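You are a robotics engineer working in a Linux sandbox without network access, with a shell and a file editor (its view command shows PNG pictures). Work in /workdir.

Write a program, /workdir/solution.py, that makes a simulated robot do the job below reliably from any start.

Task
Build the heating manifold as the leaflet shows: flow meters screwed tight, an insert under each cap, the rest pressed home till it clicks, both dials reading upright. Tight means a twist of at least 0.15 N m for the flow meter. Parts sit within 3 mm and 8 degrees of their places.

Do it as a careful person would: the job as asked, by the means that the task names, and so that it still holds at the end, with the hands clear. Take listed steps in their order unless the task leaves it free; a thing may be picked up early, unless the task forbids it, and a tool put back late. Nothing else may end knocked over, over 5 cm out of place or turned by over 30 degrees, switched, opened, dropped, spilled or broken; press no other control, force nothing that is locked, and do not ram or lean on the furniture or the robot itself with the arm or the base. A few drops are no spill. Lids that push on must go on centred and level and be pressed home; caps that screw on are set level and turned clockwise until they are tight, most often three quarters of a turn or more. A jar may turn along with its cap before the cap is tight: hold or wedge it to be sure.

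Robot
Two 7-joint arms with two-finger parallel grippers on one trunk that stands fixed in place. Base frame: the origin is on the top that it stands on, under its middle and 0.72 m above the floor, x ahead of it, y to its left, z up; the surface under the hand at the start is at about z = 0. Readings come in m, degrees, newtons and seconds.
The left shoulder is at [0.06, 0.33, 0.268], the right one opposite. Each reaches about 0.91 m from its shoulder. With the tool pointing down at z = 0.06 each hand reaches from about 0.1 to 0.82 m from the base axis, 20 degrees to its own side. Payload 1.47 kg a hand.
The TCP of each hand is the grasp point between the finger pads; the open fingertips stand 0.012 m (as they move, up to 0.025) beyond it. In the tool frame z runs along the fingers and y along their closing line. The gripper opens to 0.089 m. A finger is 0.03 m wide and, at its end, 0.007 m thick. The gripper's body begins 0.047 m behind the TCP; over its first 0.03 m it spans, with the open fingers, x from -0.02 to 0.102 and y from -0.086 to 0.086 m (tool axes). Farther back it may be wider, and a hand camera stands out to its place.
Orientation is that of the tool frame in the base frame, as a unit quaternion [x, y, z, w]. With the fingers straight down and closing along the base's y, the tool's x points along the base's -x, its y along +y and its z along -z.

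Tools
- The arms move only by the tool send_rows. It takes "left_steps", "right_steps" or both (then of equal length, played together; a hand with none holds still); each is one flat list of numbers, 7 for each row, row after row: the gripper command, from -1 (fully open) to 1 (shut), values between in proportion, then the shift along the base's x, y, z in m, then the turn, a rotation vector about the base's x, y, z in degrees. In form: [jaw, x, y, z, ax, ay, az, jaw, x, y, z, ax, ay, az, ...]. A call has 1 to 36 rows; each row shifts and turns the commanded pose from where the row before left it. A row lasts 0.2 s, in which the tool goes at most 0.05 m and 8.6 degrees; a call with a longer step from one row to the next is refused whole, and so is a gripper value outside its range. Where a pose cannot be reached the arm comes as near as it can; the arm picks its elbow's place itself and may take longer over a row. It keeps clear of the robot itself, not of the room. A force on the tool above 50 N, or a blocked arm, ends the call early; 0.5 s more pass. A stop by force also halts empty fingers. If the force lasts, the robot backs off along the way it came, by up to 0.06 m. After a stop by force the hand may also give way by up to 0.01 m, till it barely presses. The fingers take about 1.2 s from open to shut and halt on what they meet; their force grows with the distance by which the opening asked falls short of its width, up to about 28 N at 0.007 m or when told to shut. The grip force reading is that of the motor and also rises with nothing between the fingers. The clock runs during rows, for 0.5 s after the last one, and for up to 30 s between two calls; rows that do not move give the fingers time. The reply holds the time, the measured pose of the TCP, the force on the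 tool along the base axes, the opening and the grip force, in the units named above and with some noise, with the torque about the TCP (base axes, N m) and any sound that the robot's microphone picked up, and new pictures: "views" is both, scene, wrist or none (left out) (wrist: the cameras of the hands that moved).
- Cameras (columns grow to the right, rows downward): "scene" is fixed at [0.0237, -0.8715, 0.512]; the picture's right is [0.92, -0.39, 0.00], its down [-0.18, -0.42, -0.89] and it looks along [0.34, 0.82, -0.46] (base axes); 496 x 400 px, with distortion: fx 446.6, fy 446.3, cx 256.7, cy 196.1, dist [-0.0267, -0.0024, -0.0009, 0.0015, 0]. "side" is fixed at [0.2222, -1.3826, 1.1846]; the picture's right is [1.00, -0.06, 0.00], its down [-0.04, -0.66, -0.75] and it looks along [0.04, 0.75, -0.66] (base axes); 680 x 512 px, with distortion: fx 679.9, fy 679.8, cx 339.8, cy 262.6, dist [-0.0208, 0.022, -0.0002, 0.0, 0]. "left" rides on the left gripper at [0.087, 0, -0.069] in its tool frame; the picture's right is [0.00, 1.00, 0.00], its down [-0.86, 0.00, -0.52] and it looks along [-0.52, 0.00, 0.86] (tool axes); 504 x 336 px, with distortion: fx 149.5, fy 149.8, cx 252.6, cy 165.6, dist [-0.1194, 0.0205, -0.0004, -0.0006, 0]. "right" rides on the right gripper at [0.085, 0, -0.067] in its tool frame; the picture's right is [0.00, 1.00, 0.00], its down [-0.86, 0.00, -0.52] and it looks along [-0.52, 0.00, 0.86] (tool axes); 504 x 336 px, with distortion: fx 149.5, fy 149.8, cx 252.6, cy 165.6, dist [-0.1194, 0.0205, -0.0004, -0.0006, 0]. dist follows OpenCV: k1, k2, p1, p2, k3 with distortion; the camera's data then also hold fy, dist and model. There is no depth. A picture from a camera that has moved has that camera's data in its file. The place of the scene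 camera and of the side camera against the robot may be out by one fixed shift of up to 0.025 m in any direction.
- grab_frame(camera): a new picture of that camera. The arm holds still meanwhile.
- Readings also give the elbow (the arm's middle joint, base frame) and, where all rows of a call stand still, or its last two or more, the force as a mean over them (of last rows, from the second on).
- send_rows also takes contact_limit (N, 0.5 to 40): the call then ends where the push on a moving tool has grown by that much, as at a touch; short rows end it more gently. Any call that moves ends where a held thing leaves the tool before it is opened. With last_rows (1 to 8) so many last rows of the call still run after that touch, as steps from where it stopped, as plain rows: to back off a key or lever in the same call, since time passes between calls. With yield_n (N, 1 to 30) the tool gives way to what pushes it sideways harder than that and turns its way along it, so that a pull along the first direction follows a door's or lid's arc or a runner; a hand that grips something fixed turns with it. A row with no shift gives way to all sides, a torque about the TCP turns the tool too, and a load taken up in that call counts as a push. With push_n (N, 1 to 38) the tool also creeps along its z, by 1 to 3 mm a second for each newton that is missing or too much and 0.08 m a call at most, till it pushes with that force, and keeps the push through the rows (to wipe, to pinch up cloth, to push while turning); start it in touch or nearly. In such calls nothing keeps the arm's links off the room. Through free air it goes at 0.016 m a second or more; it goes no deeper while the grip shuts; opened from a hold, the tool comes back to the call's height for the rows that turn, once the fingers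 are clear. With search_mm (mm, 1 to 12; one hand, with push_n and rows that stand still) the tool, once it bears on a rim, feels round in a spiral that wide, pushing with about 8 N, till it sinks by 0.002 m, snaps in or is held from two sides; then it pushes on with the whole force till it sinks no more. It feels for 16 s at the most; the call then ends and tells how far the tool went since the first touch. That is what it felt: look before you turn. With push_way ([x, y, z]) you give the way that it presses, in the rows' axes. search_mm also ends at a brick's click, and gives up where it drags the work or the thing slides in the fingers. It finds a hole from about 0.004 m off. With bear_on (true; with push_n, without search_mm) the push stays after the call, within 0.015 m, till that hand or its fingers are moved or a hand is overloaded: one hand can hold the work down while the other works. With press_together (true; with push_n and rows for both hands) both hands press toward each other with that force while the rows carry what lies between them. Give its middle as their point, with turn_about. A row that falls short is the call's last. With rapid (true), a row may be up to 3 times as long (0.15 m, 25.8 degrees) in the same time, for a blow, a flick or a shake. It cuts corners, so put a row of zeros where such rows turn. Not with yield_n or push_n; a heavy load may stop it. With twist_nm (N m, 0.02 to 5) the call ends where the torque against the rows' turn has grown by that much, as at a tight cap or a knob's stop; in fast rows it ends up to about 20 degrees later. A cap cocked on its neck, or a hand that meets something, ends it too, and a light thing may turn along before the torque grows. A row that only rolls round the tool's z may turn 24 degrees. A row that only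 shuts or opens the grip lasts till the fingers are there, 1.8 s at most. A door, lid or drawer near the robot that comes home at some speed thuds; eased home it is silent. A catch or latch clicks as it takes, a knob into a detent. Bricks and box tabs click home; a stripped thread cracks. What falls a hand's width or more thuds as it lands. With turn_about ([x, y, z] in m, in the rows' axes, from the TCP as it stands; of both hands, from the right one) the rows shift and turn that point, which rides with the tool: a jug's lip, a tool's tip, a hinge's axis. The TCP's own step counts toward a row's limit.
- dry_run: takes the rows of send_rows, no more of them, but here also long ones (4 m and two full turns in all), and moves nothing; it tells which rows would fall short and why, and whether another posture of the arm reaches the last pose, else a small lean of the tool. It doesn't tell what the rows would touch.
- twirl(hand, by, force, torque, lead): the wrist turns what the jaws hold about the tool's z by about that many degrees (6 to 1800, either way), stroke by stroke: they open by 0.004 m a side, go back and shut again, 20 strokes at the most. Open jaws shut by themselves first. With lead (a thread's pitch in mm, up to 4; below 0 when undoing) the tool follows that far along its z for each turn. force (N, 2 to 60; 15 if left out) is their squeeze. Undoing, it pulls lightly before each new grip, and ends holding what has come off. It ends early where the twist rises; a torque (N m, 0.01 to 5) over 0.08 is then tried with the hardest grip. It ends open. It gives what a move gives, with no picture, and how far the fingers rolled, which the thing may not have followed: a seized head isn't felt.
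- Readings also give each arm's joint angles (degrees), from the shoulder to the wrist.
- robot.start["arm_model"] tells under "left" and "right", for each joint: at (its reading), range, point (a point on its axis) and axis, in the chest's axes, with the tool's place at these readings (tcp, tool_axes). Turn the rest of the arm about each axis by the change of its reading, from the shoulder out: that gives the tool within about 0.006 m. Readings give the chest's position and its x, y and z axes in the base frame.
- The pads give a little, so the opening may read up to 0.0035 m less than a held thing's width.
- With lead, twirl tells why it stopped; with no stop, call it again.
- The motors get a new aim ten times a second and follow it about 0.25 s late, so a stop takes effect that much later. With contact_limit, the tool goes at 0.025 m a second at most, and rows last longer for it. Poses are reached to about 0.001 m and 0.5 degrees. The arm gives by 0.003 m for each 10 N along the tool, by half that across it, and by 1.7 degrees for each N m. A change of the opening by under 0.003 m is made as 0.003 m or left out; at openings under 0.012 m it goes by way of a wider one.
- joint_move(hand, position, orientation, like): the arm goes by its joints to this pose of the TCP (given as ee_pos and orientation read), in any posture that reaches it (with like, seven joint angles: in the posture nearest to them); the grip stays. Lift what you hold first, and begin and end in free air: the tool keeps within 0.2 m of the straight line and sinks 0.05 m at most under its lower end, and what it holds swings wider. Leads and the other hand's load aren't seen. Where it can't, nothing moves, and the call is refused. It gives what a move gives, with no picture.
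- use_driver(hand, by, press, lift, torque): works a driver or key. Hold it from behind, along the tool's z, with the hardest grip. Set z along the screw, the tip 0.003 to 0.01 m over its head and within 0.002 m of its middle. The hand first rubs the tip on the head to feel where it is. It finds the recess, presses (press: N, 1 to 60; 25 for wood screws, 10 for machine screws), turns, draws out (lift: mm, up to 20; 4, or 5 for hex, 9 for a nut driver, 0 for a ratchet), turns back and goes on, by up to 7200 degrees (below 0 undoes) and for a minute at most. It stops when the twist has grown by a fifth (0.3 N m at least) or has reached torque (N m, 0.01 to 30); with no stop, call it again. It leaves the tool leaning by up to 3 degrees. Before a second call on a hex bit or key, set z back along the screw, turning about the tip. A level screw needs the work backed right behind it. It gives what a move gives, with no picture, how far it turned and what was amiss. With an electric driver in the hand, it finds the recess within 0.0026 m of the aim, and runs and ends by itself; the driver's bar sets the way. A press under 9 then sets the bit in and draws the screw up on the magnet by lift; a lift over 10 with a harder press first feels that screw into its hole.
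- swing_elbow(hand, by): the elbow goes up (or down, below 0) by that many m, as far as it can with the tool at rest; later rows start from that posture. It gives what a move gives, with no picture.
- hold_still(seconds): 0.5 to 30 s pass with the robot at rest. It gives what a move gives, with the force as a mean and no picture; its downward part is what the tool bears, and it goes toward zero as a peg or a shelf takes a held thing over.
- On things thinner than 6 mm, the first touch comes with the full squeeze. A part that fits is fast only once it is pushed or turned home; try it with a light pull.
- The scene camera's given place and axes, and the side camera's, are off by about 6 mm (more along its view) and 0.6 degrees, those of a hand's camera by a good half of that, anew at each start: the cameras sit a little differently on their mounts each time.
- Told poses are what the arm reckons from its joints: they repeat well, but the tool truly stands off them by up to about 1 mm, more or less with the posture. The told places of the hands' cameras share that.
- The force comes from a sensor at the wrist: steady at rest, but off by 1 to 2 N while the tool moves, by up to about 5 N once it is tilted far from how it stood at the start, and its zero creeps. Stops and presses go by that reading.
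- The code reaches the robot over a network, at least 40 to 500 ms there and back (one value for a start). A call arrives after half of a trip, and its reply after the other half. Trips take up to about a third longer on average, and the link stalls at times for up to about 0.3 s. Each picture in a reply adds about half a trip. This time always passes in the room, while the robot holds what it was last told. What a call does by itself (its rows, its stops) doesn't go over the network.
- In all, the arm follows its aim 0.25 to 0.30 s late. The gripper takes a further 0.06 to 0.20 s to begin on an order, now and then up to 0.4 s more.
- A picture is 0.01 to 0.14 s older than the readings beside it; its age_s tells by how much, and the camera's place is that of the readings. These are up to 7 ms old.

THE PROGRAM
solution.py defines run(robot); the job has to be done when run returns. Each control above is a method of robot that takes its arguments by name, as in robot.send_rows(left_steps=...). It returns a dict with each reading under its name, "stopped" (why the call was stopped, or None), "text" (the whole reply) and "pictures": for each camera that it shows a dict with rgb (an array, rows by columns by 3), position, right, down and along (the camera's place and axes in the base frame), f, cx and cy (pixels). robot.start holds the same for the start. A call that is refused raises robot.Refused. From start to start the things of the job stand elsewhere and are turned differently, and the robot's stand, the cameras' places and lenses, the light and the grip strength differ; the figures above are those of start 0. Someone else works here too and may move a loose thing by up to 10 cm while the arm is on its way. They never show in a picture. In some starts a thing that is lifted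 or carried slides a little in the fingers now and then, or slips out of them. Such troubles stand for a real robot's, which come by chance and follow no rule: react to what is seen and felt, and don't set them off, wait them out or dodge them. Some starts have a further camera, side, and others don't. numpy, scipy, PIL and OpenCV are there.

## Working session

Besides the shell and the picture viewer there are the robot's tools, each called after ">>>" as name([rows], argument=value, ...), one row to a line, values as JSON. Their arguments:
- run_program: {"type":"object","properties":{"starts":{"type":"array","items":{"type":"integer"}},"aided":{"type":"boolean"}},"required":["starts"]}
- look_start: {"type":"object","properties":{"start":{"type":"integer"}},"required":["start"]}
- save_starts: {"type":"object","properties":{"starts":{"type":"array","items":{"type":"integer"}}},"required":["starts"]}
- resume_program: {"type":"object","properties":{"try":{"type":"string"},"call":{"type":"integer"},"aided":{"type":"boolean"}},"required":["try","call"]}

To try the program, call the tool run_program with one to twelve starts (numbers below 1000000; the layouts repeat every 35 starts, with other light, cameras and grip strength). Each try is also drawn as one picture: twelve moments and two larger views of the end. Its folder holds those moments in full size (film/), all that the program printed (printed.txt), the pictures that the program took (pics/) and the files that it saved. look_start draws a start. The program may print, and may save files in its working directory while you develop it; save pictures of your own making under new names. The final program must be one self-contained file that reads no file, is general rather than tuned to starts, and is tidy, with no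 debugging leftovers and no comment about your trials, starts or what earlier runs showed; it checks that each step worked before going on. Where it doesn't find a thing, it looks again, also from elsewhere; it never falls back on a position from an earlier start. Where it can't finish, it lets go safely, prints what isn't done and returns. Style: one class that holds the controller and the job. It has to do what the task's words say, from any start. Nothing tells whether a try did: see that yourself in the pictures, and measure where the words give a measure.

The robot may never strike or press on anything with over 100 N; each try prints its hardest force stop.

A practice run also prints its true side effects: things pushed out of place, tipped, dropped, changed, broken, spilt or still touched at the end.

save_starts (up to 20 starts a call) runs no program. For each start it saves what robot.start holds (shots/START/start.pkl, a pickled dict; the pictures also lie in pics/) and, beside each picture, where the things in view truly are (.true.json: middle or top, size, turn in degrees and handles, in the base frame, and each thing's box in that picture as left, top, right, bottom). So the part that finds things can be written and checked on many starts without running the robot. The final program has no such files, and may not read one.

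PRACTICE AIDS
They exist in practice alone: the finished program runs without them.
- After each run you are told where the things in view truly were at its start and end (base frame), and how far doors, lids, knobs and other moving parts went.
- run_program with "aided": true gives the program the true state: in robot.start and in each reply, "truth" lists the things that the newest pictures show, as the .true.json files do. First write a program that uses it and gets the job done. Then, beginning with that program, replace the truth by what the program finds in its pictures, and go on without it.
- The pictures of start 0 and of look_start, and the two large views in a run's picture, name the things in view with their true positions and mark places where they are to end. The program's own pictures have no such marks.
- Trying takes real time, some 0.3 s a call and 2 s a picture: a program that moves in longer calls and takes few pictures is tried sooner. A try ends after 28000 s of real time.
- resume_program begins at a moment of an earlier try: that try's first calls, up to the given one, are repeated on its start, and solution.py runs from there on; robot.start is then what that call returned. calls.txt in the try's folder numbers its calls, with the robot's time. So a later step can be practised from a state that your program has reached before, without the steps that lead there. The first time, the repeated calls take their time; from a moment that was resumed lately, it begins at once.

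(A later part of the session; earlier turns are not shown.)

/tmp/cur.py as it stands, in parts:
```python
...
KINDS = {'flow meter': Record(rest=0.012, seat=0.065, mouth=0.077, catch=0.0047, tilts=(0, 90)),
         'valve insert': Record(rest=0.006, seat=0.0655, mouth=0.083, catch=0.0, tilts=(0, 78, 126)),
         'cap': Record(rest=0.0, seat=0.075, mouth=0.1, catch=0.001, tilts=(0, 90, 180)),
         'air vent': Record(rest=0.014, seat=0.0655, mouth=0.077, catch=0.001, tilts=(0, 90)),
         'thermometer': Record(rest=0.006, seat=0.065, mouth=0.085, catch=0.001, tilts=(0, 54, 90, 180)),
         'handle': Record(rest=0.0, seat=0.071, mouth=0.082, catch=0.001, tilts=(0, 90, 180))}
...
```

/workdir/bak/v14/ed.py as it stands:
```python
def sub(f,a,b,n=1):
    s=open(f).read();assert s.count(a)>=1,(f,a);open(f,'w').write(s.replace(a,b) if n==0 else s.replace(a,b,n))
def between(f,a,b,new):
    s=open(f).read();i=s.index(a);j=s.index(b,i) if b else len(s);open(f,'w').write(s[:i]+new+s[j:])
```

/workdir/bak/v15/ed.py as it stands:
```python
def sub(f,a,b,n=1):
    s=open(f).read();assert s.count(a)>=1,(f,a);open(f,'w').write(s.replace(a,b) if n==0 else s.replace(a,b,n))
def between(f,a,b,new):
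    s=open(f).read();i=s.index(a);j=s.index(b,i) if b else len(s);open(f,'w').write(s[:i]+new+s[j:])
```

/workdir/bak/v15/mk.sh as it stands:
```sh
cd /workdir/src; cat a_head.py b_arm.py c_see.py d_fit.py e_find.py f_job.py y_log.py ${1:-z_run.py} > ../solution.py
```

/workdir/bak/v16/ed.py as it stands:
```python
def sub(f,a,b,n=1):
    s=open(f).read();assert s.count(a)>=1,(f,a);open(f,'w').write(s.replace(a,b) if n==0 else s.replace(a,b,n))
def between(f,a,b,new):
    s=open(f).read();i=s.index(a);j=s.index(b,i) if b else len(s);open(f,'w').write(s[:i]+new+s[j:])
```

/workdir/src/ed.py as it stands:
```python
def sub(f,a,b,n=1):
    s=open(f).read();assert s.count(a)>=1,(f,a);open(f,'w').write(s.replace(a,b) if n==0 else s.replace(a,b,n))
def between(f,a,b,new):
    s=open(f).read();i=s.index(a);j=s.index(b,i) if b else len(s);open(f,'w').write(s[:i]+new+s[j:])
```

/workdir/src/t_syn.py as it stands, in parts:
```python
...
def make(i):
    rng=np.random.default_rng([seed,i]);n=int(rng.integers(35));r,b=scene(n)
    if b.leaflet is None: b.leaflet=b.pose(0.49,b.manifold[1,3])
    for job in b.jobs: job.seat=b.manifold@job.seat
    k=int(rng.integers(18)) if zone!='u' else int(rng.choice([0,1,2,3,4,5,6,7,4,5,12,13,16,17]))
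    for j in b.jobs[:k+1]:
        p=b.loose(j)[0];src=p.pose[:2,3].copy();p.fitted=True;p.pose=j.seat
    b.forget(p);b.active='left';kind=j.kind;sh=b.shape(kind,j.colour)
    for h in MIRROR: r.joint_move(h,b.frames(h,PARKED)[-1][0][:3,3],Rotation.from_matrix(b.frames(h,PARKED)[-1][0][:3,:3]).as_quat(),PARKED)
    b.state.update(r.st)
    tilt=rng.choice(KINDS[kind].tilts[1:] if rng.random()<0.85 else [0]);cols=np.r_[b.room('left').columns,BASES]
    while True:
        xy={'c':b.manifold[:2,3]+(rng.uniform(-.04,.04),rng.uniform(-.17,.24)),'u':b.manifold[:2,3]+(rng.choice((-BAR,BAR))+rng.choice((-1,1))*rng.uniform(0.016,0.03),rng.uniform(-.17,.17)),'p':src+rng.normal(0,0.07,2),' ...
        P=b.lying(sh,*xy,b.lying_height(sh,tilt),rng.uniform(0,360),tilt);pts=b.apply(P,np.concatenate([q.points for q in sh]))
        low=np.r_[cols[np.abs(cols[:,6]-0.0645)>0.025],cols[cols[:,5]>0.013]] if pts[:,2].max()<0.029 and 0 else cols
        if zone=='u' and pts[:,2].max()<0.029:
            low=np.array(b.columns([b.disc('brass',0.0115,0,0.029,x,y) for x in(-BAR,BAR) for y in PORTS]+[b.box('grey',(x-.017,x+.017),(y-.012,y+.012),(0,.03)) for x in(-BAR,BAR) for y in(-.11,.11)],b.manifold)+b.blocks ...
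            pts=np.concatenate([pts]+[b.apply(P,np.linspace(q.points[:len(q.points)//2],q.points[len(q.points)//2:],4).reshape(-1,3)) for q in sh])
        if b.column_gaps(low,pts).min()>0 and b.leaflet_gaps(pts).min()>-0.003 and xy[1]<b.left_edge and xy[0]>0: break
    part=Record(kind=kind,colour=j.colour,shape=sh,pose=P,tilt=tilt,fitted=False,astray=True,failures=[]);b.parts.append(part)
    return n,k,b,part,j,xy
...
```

```bash
kill -- -$(cat /tmp/bash_jobs.1000/23984e10727f/pid); cd /workdir/src; export OMP_NUM_THREADS=1; (timeout 400 python -u t_syn.py 1 40 u $(seq 0 14) > /tmp/a.txt &  timeout 400 python -u t_syn.py 1 40 u $(seq 15 29) > /tmp/b.txt; wait); cat /tmp/a.txt /tmp/b.txt | cut -c1-150
```

```text
0 16 7 valve 0 [0.286 0.457] [-37 149] 94 l180/0/-14/8>-0(22) OK(57) 4s
1 18 4 valve 126 [ 0.418 -0.159] [95 34] 154 r195/0/18/1>126(125) r180/-15/0/1>78(38) r180/-45/9/4>-0(90) OK(54) 8s
2 22 6 valve 78 [0.236 0.096] [-87 139] -45 r225/0/18/1>78(195) l180/-45/9/4>-0(93) OK(45) 7s
3 15 0 flow  90 [0.278 0.466] [-45 159] 154 l120/-30/18/1>90(258) l180/-30/5/4>-0(104) OK(27) 7s
4 21 5 valve 0 [0.288 0.103] [-35  -5] 70 OK(118) 1s
5 28 5 valve 0 [ 0.229 -0.055] [ -94 -163] -150 OK(102) 1s
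15 9 17 handl 90 [0.413 0.316] [90  9] -57 l60/0/18/1>90(253) l180/-45/14/4>25(95) OK(57) 4s
16 20 2 flow  90 [0.405 0.076] [ 82 168] -11 NONE 6s
17 25 5 valve 126 [0.229 0.346] [-94 139] -45 l225/0/18/1>126(208) l180/-15/0/1>78(48) l180/-45/9/4>-0(92) OK(51) 8s
18 15 0 flow  90 [0.41 0.26] [ 87 -48] -94 r90/0/18/4>90(125) l0/60/-9/8>-0(112) OK(27) 8s
19 4 6 valve 78 [0.274 0.351] [-49  43] 148 NONE 6s
20 11 4 valve 126 [0.287 0.057] [ -36 -150] 146 l210/0/9/8>126(95) l180/-15/0/1>78(48) l0/45/-9/4>-0(91) OK(46) 3s
21 21 13 air v 90 [0.281 0.161] [-42  54] 154 NONE 7s
```

```bash
cd /workdir/src; python - <<'E'
from ed import sub
sub('t_syn.py',"    while True:\n","    for attempt in range(10**6):\n        if attempt==200: tilt=KINDS[kind].tilts[1]\n        if attempt>600: return make(i+1000)\n")
E
export OMP_NUM_THREADS=1; (timeout 400 python -u t_syn.py 1 40 u $(seq 6 14) $(seq 40 47) > /tmp/a.txt &  timeout 400 python -u t_syn.py 1 40 u $(seq 22 39) > /tmp/b.txt; wait); cat /tmp/a.txt /tmp/b.txt | grep -c OK;  cat /tmp/a.txt /tmp/b.txt | grep -v OK | cut -c1-150
```

```text
28
12 30 5 valve 126 [0.359 0.056] [  35 -152] -89 NONE 6s
44 29 16 handl 180 [0.407 0.211] [83  3] 71 NONE 3s
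45 5 7 valve 78 [0.278 0.075] [-45  68] 172 NONE 6s
u bad 3 of 40
23 0 12 air v 90 [0.365 0.114] [ 42 156] 131 NONE 7s
27 29 17 handl 90 [0.231 0.369] [-92 161] -104 NONE 4s
29 5 16 handl 180 [0.283 0.044] [-40  36] -2 NONE 3s
34 10 4 valve 78 [ 0.409 -0.013] [ 86 -21] 98 NONE 6s
u bad 4 of 40
```

```bash
cd /workdir/src; ls -la; wc -l *.py; cat mk.sh; ls /workdir/bak
```

```text
total 380
drwxr-xr-x 2 agent agent  4096 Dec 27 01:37 .
drwxr-xr-x 9 agent agent  4096 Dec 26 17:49 ..
-rw-r--r-- 1 agent agent 13419 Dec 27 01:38 a_head.py
-rw-r--r-- 1 agent agent 16911 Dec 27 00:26 b_arm.py
-rw-r--r-- 1 agent agent  2237 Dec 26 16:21 blue.pkl
-rw-r--r-- 1 agent agent  7223 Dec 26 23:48 c_see.py
-rw-r--r-- 1 agent agent  3029 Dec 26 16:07 cal.pkl
-rw-r--r-- 1 agent agent  6891 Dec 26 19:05 d_fit.py
-rw-r--r-- 1 agent agent  1599 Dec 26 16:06 dev.py
-rw-r--r-- 1 agent agent   960 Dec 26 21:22 dr.py
-rw-r--r-- 1 agent agent 10356 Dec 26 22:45 e_find.py
-rw-r--r-- 1 agent agent 10414 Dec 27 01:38 e_stray.py
-rw-r--r-- 1 agent agent   257 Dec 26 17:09 ed.py
-rw-r--r-- 1 agent agent 32566 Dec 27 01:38 f_job.py
-rw-r--r-- 1 agent agent   730 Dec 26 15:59 fake.py
-rw-r--r-- 1 agent agent  2774 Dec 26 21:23 hv.py
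-rwxr-xr-x 1 agent agent   356 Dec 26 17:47 lg.sh
-rw-r--r-- 1 agent agent   129 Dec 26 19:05 mk.sh
-rw-r--r-- 1 agent agent  1044 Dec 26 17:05 mkset.py
-rw-r--r-- 1 agent agent   771 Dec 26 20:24 rs.sh
-rw-r--r-- 1 agent agent   315 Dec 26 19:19 sm.sh
-rw-r--r-- 1 agent agent   587 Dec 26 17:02 t1.py
-rw-r--r-- 1 agent agent  1116 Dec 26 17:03 t2.py
-rw-r--r-- 1 agent agent  1052 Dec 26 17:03 t3.py
-rw-r--r-- 1 agent agent  1591 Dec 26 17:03 t4.py
-rw-r--r-- 1 agent agent   771 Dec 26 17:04 t5.py
-rw-r--r-- 1 agent agent  2962 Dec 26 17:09 t6.py
-rw-r--r-- 1 agent agent   922 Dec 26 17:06 t7.py
-rw-r--r-- 1 agent agent   357 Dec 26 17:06 t8.py
-rw-r--r-- 1 agent agent  1509 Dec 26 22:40 t_arm.py
-rw-r--r-- 1 agent agent  1649 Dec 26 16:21 t_blue.py
-rw-r--r-- 1 agent agent  1404 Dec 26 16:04 t_cal.py
-rw-r--r-- 1 agent agent  1630 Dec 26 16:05 t_cal2.py
-rw-r--r-- 1 agent agent   921 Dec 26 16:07 t_cal3.py
-rw-r--r-- 1 agent agent   861 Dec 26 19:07 t_col.py
-rw-r--r-- 1 agent agent  1373 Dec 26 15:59 t_dbg.py
-rw-r--r-- 1 agent agent  1221 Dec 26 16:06 t_det.py
-rw-r--r-- 1 agent agent   419 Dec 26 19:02 t_dr.py
-rw-r--r-- 1 agent agent  1200 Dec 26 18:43 t_err.py
-rw-r--r-- 1 agent agent   353 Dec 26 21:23 t_ev.py
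-rw-r--r-- 1 agent agent   766 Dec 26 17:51 t_fit.py
-rw-r--r-- 1 agent agent   451 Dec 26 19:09 t_fp.py
-rw-r--r-- 1 agent agent   768 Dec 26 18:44 t_gone.py
-rw-r--r-- 1 agent agent   532 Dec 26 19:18 t_head.py
-rw-r--r-- 1 agent agent  1197 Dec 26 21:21 t_hull.py
-rw-r--r-- 1 agent agent   674 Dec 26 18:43 t_ins.py
-rw-r--r-- 1 agent agent   988 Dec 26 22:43 t_leg.py
-rw-r--r-- 1 agent agent   611 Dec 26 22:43 t_leg2.py
-rw-r--r-- 1 agent agent   585 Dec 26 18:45 t_low.py
-rw-r--r-- 1 agent agent   507 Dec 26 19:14 t_mk.py
-rw-r--r-- 1 agent agent   732 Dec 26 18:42 t_near.py
-rw-r--r-- 1 agent agent  1966 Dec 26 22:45 t_nr.py
-rw-r--r-- 1 agent agent  1017 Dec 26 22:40 t_off.py
-rw-r--r-- 1 agent agent   792 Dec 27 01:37 t_out.py
-rw-r--r-- 1 agent agent   311 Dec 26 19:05 t_ov.py
-rw-r--r-- 1 agent agent   481 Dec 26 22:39 t_pic.py
-rw-r--r-- 1 agent agent  1976 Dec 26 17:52 t_plan.py
-rw-r--r-- 1 agent agent   232 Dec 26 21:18 t_raw.py
-rw-r--r-- 1 agent agent  1680 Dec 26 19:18 t_res.py
-rw-r--r-- 1 agent agent  2410 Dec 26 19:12 t_scene.py
-rw-r--r-- 1 agent agent  1689 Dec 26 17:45 t_self.py
-rw-r--r-- 1 agent agent   621 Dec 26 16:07 t_show.py
-rw-r--r-- 1 agent agent  2149 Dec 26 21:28 t_st.py
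-rw-r--r-- 1 agent agent  1970 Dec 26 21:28 t_sv.py
-rw-r--r-- 1 agent agent  3905 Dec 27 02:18 t_syn.py
-rw-r--r-- 1 agent agent   785 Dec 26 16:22 t_way.py
-rw-r--r-- 1 agent agent   452 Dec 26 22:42 t_wd.py
-rw-r--r-- 1 agent agent  1815 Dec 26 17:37 y_log.py
-rw-r--r-- 1 agent agent  2457 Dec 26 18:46 z_drop.py
-rw-r--r-- 1 agent agent  1503 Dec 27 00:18 z_flip.py
-rw-r--r-- 1 agent agent   728 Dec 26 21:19 z_hull.py
-rw-r--r-- 1 agent agent    51 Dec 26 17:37 z_run.py
-rw-r--r-- 1 agent agent  1183 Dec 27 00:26 z_slip.py
-rw-r--r-- 1 agent agent  1542 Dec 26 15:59 z_survey.py
-rw-r--r-- 1 agent agent   519 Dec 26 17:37 z_test.py
   229 a_head.py
   305 b_arm.py
   128 c_see.py
   113 d_fit.py
    31 dev.py
    18 dr.py
   163 e_find.py
   166 e_stray.py
     4 ed.py
   593 f_job.py
    13 fake.py
    44 hv.py
    17 mkset.py
    13 t1.py
    21 t2.py
    19 t3.py
    26 t4.py
    16 t5.py
    52 t6.py
    17 t7.py
     7 t8.py
    21 t_arm.py
    22 t_blue.py
    17 t_cal.py
    28 t_cal2.py
    16 t_cal3.py
    12 t_col.py
    24 t_dbg.py
    19 t_det.py
     8 t_dr.py
    23 t_err.py
     7 t_ev.py
    16 t_fit.py
     8 t_fp.py
    12 t_gone.py
     9 t_head.py
    16 t_hull.py
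    14 t_ins.py
    19 t_leg.py
    12 t_leg2.py
    10 t_low.py
     8 t_mk.py
    16 t_near.py
    28 t_nr.py
    18 t_off.py
    16 t_out.py
     9 t_ov.py
     8 t_pic.py
    26 t_plan.py
     7 t_raw.py
    25 t_res.py
    35 t_scene.py
    26 t_self.py
    11 t_show.py
    31 t_st.py
    27 t_sv.py
    46 t_syn.py
    14 t_way.py
     9 t_wd.py
    20 y_log.py
    36 z_drop.py
    28 z_flip.py
    12 z_hull.py
     4 z_run.py
    20 z_slip.py
    28 z_survey.py
    14 z_test.py
  2830 total
cd /workdir/src; cat a_head.py b_arm.py c_see.py d_fit.py e_find.py e_stray.py f_job.py y_log.py ${1:-z_run.py} > ../solution.py
v14
v15
v16
v17
```

```bash
cd /workdir/src; cat a_head.py b_arm.py
```

```text
"""Builds the heating manifold: finds the parts with the hand cameras and fits them in the leaflet's order.

Lengths are in m and angles in degrees. A pose is a 4 x 4 matrix in the base frame.
"""
import heapq
import re  #D
from functools import partial
from itertools import product
from types import SimpleNamespace as Record

import cv2
import numpy as np
from scipy.spatial.transform import Rotation

# The arms, as they stand with all joints at zero, measured from the shoulder. The left one mirrors the right one.
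MIRROR = {'right': 1, 'left': -1}
SHOULDER = np.array([0.06, -0.33, 0.268])
PIVOTS = np.array([(0, 0, 0), (0, 0, 0), (0, 0, 0.293), (0.0525, 0, 0.293), (-0.025, 0, 0.6355), (-0.025, 0, 0.6355),
                   (-0.101, 0, 0.7)])
TOOL_POINT = np.array([-0.101, 0, 0.8807])
LOWEST = np.array([-168, -110, -168, 28, -166, -88, -166])
HIGHEST = np.array([168, 110, 168, 175, 166, 170, 166])
PARKED = np.array([0, -20, 0, 60, 0, 140, 0.0])
LINKS = [  # joints before the link, its two ends, its radius
    (2, (0, 0.06, 0), (0, 0, 0.17), 0.052), (3, (0, 0, 0.17), (0.0525, -0.015, 0.293), 0.05),
    (4, (0.0525, -0.06, 0.293), (-0.025, 0, 0.45), 0.05), (5, (-0.025, 0, 0.45), (-0.025, -0.065, 0.6355), 0.043),
    (6, (-0.025, 0, 0.6355), (-0.101, -0.015, 0.6355), 0.044), (6, (-0.101, 0, 0.62), (-0.101, 0, 0.74), 0.042)]
BASES = [(0.06, y, 0, 0, 0, radius, top) for y in (-0.33, 0.33) for radius, top in ((0.066, 0.03), (0.056, 0.32))]
TRUNK = [(0, 0, 0, 0, 0, 0.07, 0.1), (-0.03, 0, 0, 0.03, 0, 0.035, 1.0)]
BODY = [(x, y, z, radius) for xs, half, count, z, radius in (  # balls that cover the gripper's body and its camera
    ((-0.011, 0.011), 0.037, 5, -0.055, 0.013), ((0,), 0.027, 4, -0.074, 0.027), ((0,), 0.022, 3, -0.098, 0.032),
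    ((0,), 0.017, 2, -0.125, 0.038), ((0,), 0, 1, -0.155, 0.048), ((-0.042,), 0.018, 3, -0.093, 0.02),
    ((0.055,), 0, 1, -0.107, 0.014), ((0.087,), 0.004, 2, -0.082, 0.021))
    for x in xs for y in np.linspace(-half, half, count)]
FULL_OPENING, FINGER_HALF, FINGER_BALLS = 0.0888, 0.015, 126
GIVE = np.array([0.00015, 0.00015, 0.0003])  # m for each N, along the tool's axes

# The manifold, from its middle on the bench: bars at x = +-BAR, everything else along y.
BAR = 0.065
PORTS = (-0.0825, -0.0275, 0.0275, 0.0825)
VENT_SOCKET, DIAL_SOCKET, SPINDLE = -0.145, 0.145, 0.2075
LEAFLET_LEAN, LEAFLET_HALF, LEAFLET_HEIGHT = 30, 0.21, 0.27

# The parts, with heights from their own foot. rest: the foot as laid out; seat: the foot when fitted; mouth: the foot
# where it first meets its place; catch: how far above its seat it stops under a light push; tilts: how it can lie.
KINDS = {'flow meter': Record(rest=0.012, seat=0.065, mouth=0.077, catch=0.0047, tilts=(0, 90)),
         'valve insert': Record(rest=0.006, seat=0.0655, mouth=0.083, catch=0.0, tilts=(0, 78, 126)),
         'cap': Record(rest=0.0, seat=0.075, mouth=0.1, catch=0.001, tilts=(0, 90, 180)),
         'air vent': Record(rest=0.014, seat=0.0655, mouth=0.077, catch=0.001, tilts=(0, 90)),
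         'thermometer': Record(rest=0.006, seat=0.065, mouth=0.085, catch=0.001, tilts=(0, 54, 90, 180)),
         'handle': Record(rest=0.0, seat=0.071, mouth=0.082, catch=0.001, tilts=(0, 90, 180))}

# How each is gripped. width: between the jaws; tip and top: the band that the fingers take; lean: how far the tool may
# lean; yaws: how it may be turned; offsets: where the part's axis may lie along the fingers' width.
ALL_ROUND, OFFSETS = range(0, 360, 15), (0, -0.005, 0.005, -0.009, 0.009)
GRIPS = {'flow meter': Record(width=0.027, tip=0.0185, top=0.0345, lean=0, yaws=ALL_ROUND, offsets=OFFSETS),
         'valve insert': Record(width=0.022, tip=0.0205, top=0.029, lean=15, yaws=ALL_ROUND, offsets=OFFSETS),
         'cap': Record(width=0.035, tip=0.008, top=0.029, lean=45, yaws=ALL_ROUND, offsets=OFFSETS),
         'air vent': Record(width=0.029, tip=0.024, top=0.047, lean=30, yaws=ALL_ROUND, offsets=OFFSETS),
         'thermometer': Record(width=0.04, tip=0.022, top=0.034, lean=15, yaws=ALL_ROUND, offsets=OFFSETS),
         'handle': Record(width=0.016, tip=0.003, top=0.0155, lean=30, yaws=(-90, 90), offsets=OFFSETS)}
# Shallow grips that only serve to lay a hemmed-in handle aside: across the ends of its blade, and on half of the blade.
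BLADE_GRIPS = [Record(width=0.054, tip=0.011, top=0.019, lean=30, yaws=(0, 180), offsets=OFFSETS),
               Record(width=0.007, tip=0.011, top=0.019, lean=0, yaws=(-90, 90), offsets=(-0.027, 0.027, -0.034, 0.034))]
KEYED = ('thermometer', 'handle')  # these have to point the right way
CLICKING = ('cap', 'air vent', 'thermometer', 'handle')
BLOCK_TOP = 0.024
HEMMED_IN = 150  # the cost of a grasp from which on it is worth laying the part aside first
SEARCH_SPOTS = [(-0.04, 0.38), (-0.14, 0.27), (0.09, 0.3), (-0.1, 0.46), (0.07, 0.46), (-0.15, 0.1), (0, 0.1), (-0.15, -0.1),
                (0, -0.1), (0.12, 0), (-0.1, -0.35), (0.07, -0.35), (0, 0.58), (0, -0.52)]
DIAL_MARKS = np.array([  # the hub, the figures and the needle: angle from the dial's top, radius, darkness
    (0, 0, 1.0), (0, 0.009, 1.0), (-67.5, 0.009, 1.0), (-135, 0.009, 1.0), (135, 0.009, 0.7), (180, 0.011, 1.2),
    (67.5, 0.003, 0.5), (67.5, 0.006, 0.6), (67.5, 0.009, 1.2), (67.5, 0.012, 0.5)])
TIGHT = 0.3  # N m
THREAD_PITCH, THREAD_TURN = 1.5, 1080  # mm a turn, and the turn from the thread's start to its end

# How much of red, green and blue tells a colour from what lies around it.
TINT = {'brass': (1.0, 0.0, -1.0), 'gilt': (-0.3, 1.3, -1.0), 'gold': (-0.3, 1.3, -1.0), 'red': (1.0, -1.4, 0.0),
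        'blue': (-0.8, -0.2, 1.0), 'black': (-0.33, -0.33, -0.33), 'white': (0.0, 0.0, 1.0), 'grey': (0.0, 0.0, 0.5)}
HUES = {'red': 1, 'blue': 2, 'gilt': 3, 'gold': 3, 'brass': 3, 'grey': 4, 'white': 4, 'black': 5}
FREE_ROWS = 262
CELL, BENCH_CELL = 0.002, 0.005
UP = np.array([0.0, 0.0, 1.0])


class ManifoldBuilder:
    """The controller of both arms and the job that they do."""

    def __init__(self, robot):
        self.robot = robot
        self.state = dict(robot.start)
        self.jaw = {hand: 1 - 2 * min(self.state[hand + '_gripper_width'] / FULL_OPENING, 1) for hand in MIRROR}
        self.mount = {hand: np.zeros(6) for hand in MIRROR}
        self.trail = {hand: [] for hand in MIRROR}
        self.dice = np.random.default_rng(0)
        self.active = None
        self.held = None
        self.fallen = None
        self.manifold = None
        self.parts = []
        self.jobs = self.list_jobs()
        self.bench_x, self.bench_y = np.arange(0, 0.8, BENCH_CELL), np.arange(-1.0, 1.2, BENCH_CELL)
        self.bench = np.zeros((len(self.bench_x), len(self.bench_y)), bool)
        self.leaflet = None
        self.left_edge = 1.2
        self.cells_x, self.cells_y = np.arange(0.02, 0.62, CELL), np.arange(-1.0, 1.1, CELL)
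        self.wood = np.zeros((len(self.cells_x), len(self.cells_y)), np.uint8)
        self.blocks = []
        self.clicked = False
        self.first_views = {hand: self.make_view(hand, robot.start['pictures'][hand]) for hand in MIRROR}

    def list_jobs(self):
        """The jobs in the leaflet's order, with their seats as seen from the manifold."""
        places = [('flow meter', 'red', BAR, y) for y in PORTS]
        places += [(kind, colour, -BAR, y) for kind, colour in (('valve insert', None), ('cap', 'blue')) for y in PORTS]
        places += [('air vent', None, x, VENT_SOCKET) for x in (BAR, -BAR)]
        places += [(kind, colour, x, y) for kind, y in (('thermometer', DIAL_SOCKET), ('handle', SPINDLE))
                   for colour, x in (('red', BAR), ('blue', -BAR))]
        jobs = []
        for kind, colour, x, y in places:
            data = KINDS[kind]
            name = f"{kind} on the {'far' if x > 0 else 'near'} bar" + (f', port {PORTS.index(y) + 1}' if y in PORTS else '')
            jobs.append(Record(name=name, kind=kind, colour=colour, seat=self.pose(x, y, data.seat), catch=data.catch,
                               travel=data.mouth - data.seat, after=jobs[-len(PORTS)] if kind == 'cap' else None,
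                               tilt=0, turns=(0,) if kind in KEYED else None, fitting=True, placed=False, done=False, failures=[]))
        return jobs

    # ---------------------------------------------------------------- geometry

    @staticmethod
    def turn(axis, angle):
        """Rotation matrices about one of the three axes."""
        angle = np.radians(np.asarray(angle, float))
        i, j = (axis + 1) % 3, (axis + 2) % 3
        matrix = np.zeros(angle.shape + (3, 3))
        matrix[..., axis, axis] = 1
        matrix[..., i, i] = matrix[..., j, j] = np.cos(angle)
        matrix[..., j, i] = np.sin(angle)
        matrix[..., i, j] = -np.sin(angle)
        return matrix

    def pose(self, x=0.0, y=0.0, z=0.0, yaw=0.0, pitch=0.0):
        matrix = np.eye(4)
        matrix[:3, :3] = self.turn(2, yaw) @ self.turn(1, pitch)
        matrix[:3, 3] = x, y, z
        return matrix

    @staticmethod
    def shifted(pose, by):
        pose = pose.copy()
        pose[:3, 3] += by
        return pose

    @staticmethod
    def apply(pose, points):
        return np.asarray(points, float) @ pose[:3, :3].T + pose[:3, 3]

    @staticmethod
    def yaw(pose):
        return np.degrees(np.arctan2(-pose[0, 1], pose[1, 1]))

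    @staticmethod
    def pitch(pose):
        return np.degrees(np.arctan2(-pose[2, 0], pose[2, 2]))

    @staticmethod
    def difference(first, last):
        """The shift and the rotation vector that lead from one pose to another."""
        return last[:3, 3] - first[:3, 3], Rotation.from_matrix(last[:3, :3] @ first[:3, :3].T).as_rotvec(degrees=True)

    def alike(self, first, last, distance, angle):
        shift, twist = self.difference(first, last)
        return np.linalg.norm(shift) < distance and np.linalg.norm(twist) < angle

    @staticmethod
    def disc(colour, radius, low, high, x=0.0, y=0.0, traced=True):
        """A convex piece of a thing: an upright cylinder."""
        a = np.linspace(0, 2 * np.pi, 32, endpoint=False)
        ring = np.c_[x + radius * np.cos(a), y + radius * np.sin(a)]
        points = np.r_[np.c_[ring, np.full(32, low)], np.c_[ring, np.full(32, high)]]
        return Record(colour=colour, traced=traced, points=points, column=(x, y, 0, 0, radius, high))

    @staticmethod
    def box(colour, xs, ys, zs, traced=True):
        """A convex piece of a thing: a box between these limits."""
        points = np.array([(x, y, z) for x in xs for y in ys for z in zs], float)
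        return Record(colour=colour, traced=traced, points=points,
                      column=(np.mean(xs), np.mean(ys), np.ptp(xs) / 2, np.ptp(ys) / 2, 0, max(zs)))

    def shape(self, kind, colour=None):
        """The pieces of a part, the main one first. The traced ones give the outline that the cameras follow."""
        disc, box, rest = self.disc, self.box, partial(self.disc, traced=False)
        if kind == 'flow meter':
            return [disc('red', 0.0135, 0.0185, 0.0345), rest('grey', 0.0065, 0.0345, 0.064),
                    rest('gilt', 0.0115, 0.012, 0.0185), rest('gilt', 0.0065, 0, 0.012)]
        if kind == 'valve insert':
            return [disc('gilt', 0.0105, 0.018, 0.0288), disc('gold', 0.0105, 0.0288, 0.029),
                    rest('grey', 0.002, 0.029, 0.035), rest('gilt', 0.007, 0, 0.018)]
        if kind == 'cap':
            return [disc('blue', 0.0175, 0, 0.029), rest('black', 0.013, 0, 0.0001)]
        if kind == 'air vent':
            return [rest('grey', 0.014, 0.014, 0.047), disc('grey', 0.014, 0.047, 0.0475),
                    disc('black', 0.0047, 0.048, 0.056), rest('grey', 0.0055, 0, 0.014)]
        if kind == 'thermometer':
            return [disc(colour, 0.02, 0.02, 0.034), disc('white', 0.017, 0.034, 0.0342), rest('grey', 0.005, 0, 0.02)]
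        return [box(colour, (-0.0035, 0.0035), (-0.027, 0.027), (0.008, 0.019)),
                box(colour, (-0.0075, 0.0075), (-0.009, 0.009), (0, 0.0155)),
                box('black', (-0.0017, 0.0017), (-0.003, 0.003), (0, 0.0001), False)]

    def brass_shape(self):
        """The brass ports and spindles of the manifold."""
        pieces = []
        for y in PORTS:
            pieces += [self.disc('brass', 0.0135, 0.063, 0.0764, BAR, y), self.disc('brass', 0.017, 0.063, 0.075, -BAR, y),
                       self.disc('brass', 0.0135, 0.075, 0.0824, -BAR, y)]
        return pieces + [self.box('brass', (x - 0.0025, x + 0.0025), (SPINDLE - 0.004, SPINDLE + 0.004), (0.072, 0.082))
                         for x in (-BAR, BAR)]

    def steel_shape(self, lengths=1):
        """The bars of the manifold, each in so many lengths, their sockets and the straps that they stand on."""
        pieces = [self.box('grey', (-0.11, 0.11), (y - 0.012, y + 0.012), (0, 0.008)) for y in (-0.11, 0.11)]
        cuts = np.linspace(-0.17, 0.18, lengths + 1)
        for x in (-BAR, BAR):
            pieces += [self.box('grey', (x - 0.017, x + 0.017), ends, (0.029, 0.063)) for ends in zip(cuts, cuts[1:])]
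            pieces += [self.box('grey', (x - 0.014, x + 0.014), (-0.178, -0.17), (0.032, 0.06)),
                       self.box('grey', (x - 0.021, x + 0.021), (0.175, 0.24), (0.026, 0.066)),
                       self.disc('grey', 0.011, 0.063, 0.077, x, VENT_SOCKET),
                       self.disc('grey', 0.0105, 0.063, 0.085, x, DIAL_SOCKET)]
        return pieces
    # ---------------------------------------------------------------- the arms' model

    def frames(self, hand, joints):
        """The frames of the links, and last of the tool, for each row of joint angles."""
        joints = np.atleast_2d(joints)
        side = MIRROR[hand]
        frame = np.tile(self.pose(*(SHOULDER * (1, side, 1))), (len(joints), 1, 1))
        frames = [frame]
        for i, pivot in enumerate(PIVOTS):
            step = np.tile(np.eye(4), (len(joints), 1, 1))
            step[:, :3, :3] = self.turn(1, joints[:, i]) if i % 2 else self.turn(2, side * joints[:, i])
            step[:, :3, 3] = pivot - step[:, :3, :3] @ pivot
            frame = frame @ step
            frames.append(frame)
        return frames + [frame @ self.pose(*TOOL_POINT, yaw=180)]

    def postures(self, hand, pose):
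        """All postures that reach a pose, sampled along the last joint, and how awkward each one is."""
        side = MIRROR[hand]
        q7 = np.repeat(np.arange(-165, 165.1, 1.5), 4)
        wrist_way, shoulder_way = np.tile([1, 1, -1, -1], len(q7) // 4), np.tile([1, -1], len(q7) // 2)
        upper, fore = PIVOTS[3], PIVOTS[4] - PIVOTS[3]
        flange = pose[:3, :3] @ self.turn(2, 180 - side * q7)
        span = pose[:3, 3] - flange @ (TOOL_POINT - PIVOTS[5]) - SHOULDER * (1, side, 1)
        with np.errstate(invalid='ignore'):
            bend = ((span ** 2).sum(1) - upper @ upper - fore @ fore) / np.sqrt(4 * (upper @ upper) * (fore @ fore))
            q4 = np.degrees(np.arccos(bend) + np.arctan2(upper[0], upper[2]) - np.arctan2(fore[0], fore[2]))
< truncated lines 257-261 >
... @ self.turn(1, -q6)
            in_wrist = np.einsum('ni,nij->nj', span, wrist) * np.sign(in_fore[:, :1])
            q5 = np.degrees(np.arctan2(-in_wrist[:, 1], in_wrist[:, 0]))
            arm = wrist @ self.turn(2, -q5) @ self.turn(1, -q4)
            q2 = shoulder_way * np.degrees(np.arccos(arm[:, 2, 2]))
        q1 = np.degrees(np.arctan2(shoulder_way * arm[:, 1, 2], shoulder_way * arm[:, 0, 2]))
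        q3 = np.degrees(np.arctan2(shoulder_way * arm[:, 2, 1], -shoulder_way * arm[:, 2, 0]))
        lean = np.degrees(np.abs(np.arcsin(arm[:, 2, 1])))
        # With the elbow in an upright plane, the first and the third joint share one turn: the first takes it all.
        upright = lean < 1.5
        q1 = np.where(upright, (q1 + q3 + 180) % 360 - 180, q1)
        q2 = np.where(upright, q2 * np.cos(np.radians(q3)), q2)
        q3 = np.where(upright, 0, q3)
        joints = np.c_[side * q1, q2, side * q3, q4, side * q5, (q6 + 180) % 360 - 180, q7]
        spare = np.minimum(joints - LOWEST, HIGHEST - joints)
        cost = lean + 0.3 * np.abs(q3) + 0.2 * np.abs(q5) + np.maximum(10 - spare, 0).sum(1)
        good = np.all(spare > 0, axis=1) & (lean < 40) & (np.abs(q1) < 150)
        return joints[good], cost[good]

    def posture_near(self, hand, pose, like):
        joints, cost = self.postures(hand, pose)
        return joints[np.argmin(np.abs(joints - like).sum(1) + cost)] if len(joints) else None

    def arm_balls(self, hand, joints):
        """Balls that cover the links, as x, y, z and radius, for each row of joint angles."""
        frames = self.frames(hand, joints)
        balls = []
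        for index, first, last, radius in LINKS:
            local = np.linspace(first, last, 4) * (1, MIRROR[hand], 1)
            centres = local @ frames[index][:, :3, :3].transpose(0, 2, 1) + frames[index][:, None, :3, 3]
            balls.append(np.concatenate([centres, np.full(centres.shape[:2] + (1,), radius)], 2))
        return np.concatenate(balls, 1)

    @staticmethod
    def fingertip(width):
        """How far the fingertips stand beyond the TCP at an opening."""
        return 0.0255 - 0.013 * (width / FULL_OPENING) ** 3

    def tool_balls(self, width):
        """Balls that cover the fingers, the gripper, its camera and what it holds, in the tool's frame."""
        tip = self.fingertip(width)
        profile = [(0, 0), (0.0075, 0), (0.0075, 0.009), (0, 0.018), (0.0115, 0.018), (0.0115, 0.029), (0.017, 0.04),
                   (0.027, 0.052), (0.037, 0.064)]
        balls = [(x, side * (width / 2 + out), tip - back, 0.0005 + 0.05 * back)
                 for x in np.linspace(-FINGER_HALF, FINGER_HALF, 7) for side in (-1, 1) for out, back in profile]
        return np.array(balls + [(0, side * (width / 2 + 0.036), tip - 0.074, 0.012) for side in (-1, 1)] + BODY)

    def moved_balls(self, pose, balls):
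        return np.c_[self.apply(pose, balls[:, :3]), balls[:, 3]]

    def part_balls(self, part, pose):
        points = np.concatenate([piece.points[::max(1, len(piece.points) // 16)] for piece in part.shape])
        return np.c_[self.apply(pose, points), np.zeros(len(points))]

    # ---------------------------------------------------------------- the room's model

    def columns(self, shape, pose):
        """Upright columns that hold a thing: x, y, yaw, two half widths, the corners' radius and the top."""
        if pose[2, 2] < 0.98:
            points = self.apply(pose, np.concatenate([piece.points for piece in shape]))
            (x, y), size, yaw = cv2.minAreaRect((1000 * points[:, :2]).astype(np.float32))
            return [(x / 1000, y / 1000, yaw, size[0] / 2000, size[1] / 2000, 0, points[:, 2].max())]
        return [(*self.apply(pose, (x, y, 0))[:2], self.yaw(pose), a, b, radius, top + pose[2, 3])
                for x, y, a, b, radius, top in (piece.column for piece in shape)]

    def room(self, hand, without=None):
        """What this hand has to keep clear of."""
        columns = TRUNK + self.blocks
        if self.manifold is not None:
            columns += self.columns(self.steel_shape() + self.brass_shape(), self.manifold)
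        for part in self.parts:
            if part is not without and part is not self.held:
                columns += self.columns(part.shape, part.pose)
        other = self.other(hand)
        joints = self.joints(other) if self.active is None else PARKED
        tool = self.moved_balls(self.frames(other, joints)[-1][0], self.tool_balls(FULL_OPENING)[::7])
        return Record(columns=np.array(columns), balls=np.r_[self.arm_balls(other, joints)[0], tool])

    @staticmethod
    def column_gaps(columns, points):
        """The gap from each point (rows) to each column."""
        x, y, z = points.T[:, :, None]
        cx, cy, yaw, a, b, corner, top = columns.T
        cos, sin = np.cos(np.radians(yaw)), np.sin(np.radians(yaw))
        aside = np.hypot(np.maximum(np.abs((x - cx) * cos + (y - cy) * sin) - a, 0),
                         np.maximum(np.abs((y - cy) * cos - (x - cx) * sin) - b, 0)) - corner
        above = z - top
        return np.where((aside > 0) & (above > 0), np.hypot(aside, above), np.maximum(aside, above))

    def leaflet_gaps(self, points):
        """The gap from each point to the leaflet, which leans back from its lower edge."""
        if self.leaflet is None:
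            return np.ones(len(points))
        x, y, z = self.apply(np.linalg.inv(self.leaflet), points).T
        lean = np.radians(LEAFLET_LEAN)
        sides = np.array([z * np.sin(lean) - x * np.cos(lean), np.abs(y) - LEAFLET_HALF, z - LEAFLET_HEIGHT])
        return np.linalg.norm(np.maximum(sides, 0), axis=0) + np.minimum(sides.max(0), 0) - 0.004 - 0.03 * z

    def gaps(self, room, balls, bases=True):
        """The gap from each ball (rows) to each thing in the room."""
        balls = balls.reshape(-1, 4)
        x, y, z, radius = balls.T[:, :, None]
        things = self.column_gaps(np.r_[room.columns, BASES] if bases else room.columns, balls[:, :3])
        ox, oy, oz, size = room.balls.T
        other_arm = (np.sqrt((x - ox) ** 2 + (y - oy) ** 2 + (z - oz) ** 2) - size).min(1, keepdims=True) - 0.015
        return np.c_[things, z, self.left_edge - y - 0.3 * radius, self.leaflet_gaps(balls[:, :3]), other_arm] - radius

    def carried_balls(self, hand):
        balls = self.tool_balls(self.opening(hand))
        if self.held is not None and hand == self.active:
            balls = np.r_[balls, self.part_balls(self.held, self.held.hold)]
        return balls

    def clearance(self, hand, joints, room, tool):
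        """The least gap between the room and an arm, for each row of joint angles."""
        poses = self.frames(hand, joints)[-1]
        arm = self.arm_balls(hand, joints)
        gripper = np.array([self.moved_balls(pose, tool) for pose in poses])
        return np.min([self.gaps(room, balls, bases).reshape(len(poses), -1).min(1)
                       for balls, bases in ((arm[:, :12], False), (arm[:, 12:], True), (gripper, True))], axis=0)

    # ---------------------------------------------------------------- moving

    @staticmethod
    def other(hand):
        return 'left' if hand == 'right' else 'right'

    def joints(self, hand):
        return np.array(self.state[hand + '_joint angles'], float)

    def opening(self, hand):
        return self.state[hand + '_gripper_width']

    def force(self, hand):
        return np.array(self.state[hand + '_wrist_force'], float)

    def tool(self, hand):
        pose = self.pose(*self.state[hand + '_ee_pos'])
        pose[:3, :3] = Rotation.from_quat(self.state[hand + '_orientation']).as_matrix()
        return pose

    def call(self, control, **arguments):
        """Runs one of the robot's controls and keeps its readings."""
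        reply = getattr(self.robot, control)(**arguments)
        self.state.update(reply)
        self.clicked |= any(sound in str(reply.get('heard')) for sound in ('snap', 'click'))
        self.debug(control, arguments, reply)  #D
        return reply

    def rows(self, hand, steps, **options):
        flat = [float(value) for step in steps for value in (self.jaw[hand], *step)]
        return self.call('send_rows', **{hand + '_steps': flat}, **options)

    def set_jaws(self, hand, width):
        jaw = float(np.clip(1 - 2 * width / FULL_OPENING, -1, 1))
        if jaw != self.jaw[hand]:
            self.jaw[hand] = jaw
            self.rows(hand, np.zeros((1, 6)))

    def glide(self, hand, poses, step=0.025, exact=False, **options):
        """Takes the tool in straight lines through poses near by, and tells whether it got to the last one."""
        steps, now = [], self.tool(hand)
        for pose in poses:
            shift, twist = self.difference(now, pose)
            count = int(np.ceil(max(np.linalg.norm(shift) / step, np.linalg.norm(twist) / 4, 1)))
            steps += [np.r_[shift, twist] / count] * count
            now = pose
        for first in range(0, len(steps), 36):
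            if self.rows(hand, steps[first:first + 36], **options)['stopped']:
                return False
        if exact and not self.alike(self.tool(hand), now, 0.0008, 0.8):
            return self.glide(hand, [now], step, **options)
        return self.alike(self.tool(hand), now, 0.003, 2)

    def bear(self, hand, force, idle):
        """Steps the tool so that it presses straight down with this force; idle is the reading with no touch."""
        axes = self.tool(hand)[:3, :3]
        step = -axes @ (GIVE * ((force * UP - self.force(hand) + idle) @ axes))
        self.rows(hand, [np.r_[step / 2, 0, 0, 0]] * 2 + [np.zeros(6)] * 2)

    def way_is_free(self, hand, first, last, room, tool, margin):
        """Whether the joints can run evenly from one posture to another."""
        path = np.linspace(first, last, int(np.clip(np.abs(last - first).max() / 3, 8, 40)))
        points = self.frames(hand, path)[-1][:, :3, 3]
        stray = np.linalg.norm(points - np.linspace(points[0], points[-1], len(points)), axis=1)
        if stray.max() > 0.18 or points[:, 2].min() < min(points[0, 2], points[-1, 2]) - 0.04:
            return False
        gaps = self.clearance(hand, path, room, tool)
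        away = np.minimum(np.linalg.norm(points - points[0], axis=1), np.linalg.norm(points - points[-1], axis=1))
        needed = np.minimum(min(gaps[0], gaps[-1], 0.01) - 0.002 + 8 * margin * away, margin)
        return bool(np.all(gaps > needed) and gaps.min() > min(gaps[0] - 0.002, 0))

    def waypoints(self, hand, start, goal):
        """Postures that a way may lead through: raised ones, ones with the elbow opened, and the last ones visited."""
        nodes = [(start + goal) / 2 - (0, by, 0, 0, 0, -by, 0) for by in (15, 35)]
        for joints in (start, goal):
            pose = self.frames(hand, joints)[-1][0]
            nodes += [self.posture_near(hand, self.shifted(pose, lift * UP), joints) for lift in (0.06, 0.13)]
            nodes += [joints - (0, by, 0, 0, 0, -by, 0) for by in (12, 30)]
            nodes += [np.r_[joints[0] + joints[2], -25, 0, elbow, joints[4], wrist, joints[6]]
                      for elbow, wrist in ((60, 60), (115, 85), (115, 20 if abs(joints[4]) < 90 else -20))]
        return [PARKED] + self.trail[hand][-3:] + [joints for joints in nodes if joints is not None]

    @staticmethod
    def first_leg(nodes, is_free):
        """Where the shortest way from node 0 to node 1 leads first; None where there is no way."""
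        queue, done = [(0.0, [0])], set()
        while queue:
            cost, way = heapq.heappop(queue)
            if way[-1] in done or len(way) > 1 and not is_free(*way[-2:]):
                continue
            if way[-1] == 1:
                return way[1]
            done.add(way[-1])
            for i in set(range(len(nodes))) - done:
                first, last = nodes[way[-1]], nodes[i]
                # The wrist can't turn over while it is bent far, or while the elbow is folded.
                folded = max(np.max([first[[3, 5]], last[[3, 5]]] - np.array([140, 100])), 0) * (abs(first[4] - last[4]) > 45)
                heapq.heappush(queue, (cost + 40 + np.linalg.norm(last - first) + 20 * folded, way + [i]))
        return None

    def travel(self, hand, goal, pose=None):
        """Takes an arm through free air to a posture, and tells whether it got there."""
        room, tool = self.room(hand), self.carried_balls(hand)
        tool = np.r_[tool[:FINGER_BALLS:3], tool[FINGER_BALLS:]]
        nodes, checked, tried, margins = [self.joints(hand), goal], {}, [], [0.025, 0.025, 0.015, 0.008]

        def is_free(i, j):
            key = (nodes[i].tobytes(), j, margins[0])
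            if key not in checked:
                checked[key] = self.way_is_free(hand, nodes[i], nodes[j], room, tool, margins[0])
            return checked[key] and not any(j == to and (j > 1 or np.array_equal(start, nodes[i])) for start, to in tried)

        def add(postures):
            postures = np.clip(postures, LOWEST + 2, HIGHEST - 2)
            nodes.extend(postures[self.clearance(hand, postures, room, tool) > 0.003])

        add(self.waypoints(hand, *nodes))
        while margins and len(tried) < 16 and sum(to == 1 for _, to in tried) < 3:
            to = self.first_leg(nodes, is_free)
            if to is None:
                margins.pop(0)
                add(np.repeat([nodes[0], goal, (nodes[0] + goal) / 2], 10, 0)
                    + self.dice.normal((0, -10, 0, 0, 0, 10, 0), (15, 12, 5, 15, 15, 20, 25), (30, 7)))
                continue
            tried.append((nodes[0], to))
            aim = pose if to == 1 and pose is not None else self.frames(hand, nodes[to])[-1][0]
            try:
                reply = self.call('joint_move', hand=hand, position=aim[:3, 3].tolist(), like=nodes[to].tolist(),
                                  orientation=Rotation.from_matrix(aim[:3, :3]).as_quat().tolist())
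            except self.robot.Refused:
                self.log('REFUSED', nodes[0], nodes[to])  #D
                continue
            self.trail[hand].append(nodes[0])
            if reply['stopped'] or to == 1:
                return not reply['stopped']
            nodes[0] = self.joints(hand)
        self.log('NO WAY', hand, self.joints(hand), goal)  #D
        return False

    def park(self, hand):
        """Takes an arm to its parking place, rising a little where it finds no way; tells whether it got there."""
        for _ in range(4):
            if np.abs(self.joints(hand) - PARKED).max() < 25 or self.travel(hand, PARKED):
                return True
            self.glide(hand, [self.shifted(self.tool(hand), 0.04 * UP)], contact_limit=6)
        return False

    def take_over(self, hand):
        """Parks the other arm, so that this one has the bench to itself."""
        if not self.park(self.other(hand)):
            raise RuntimeError(f'the {self.other(hand)} arm found no way to its parking place')
        self.active = hand
```

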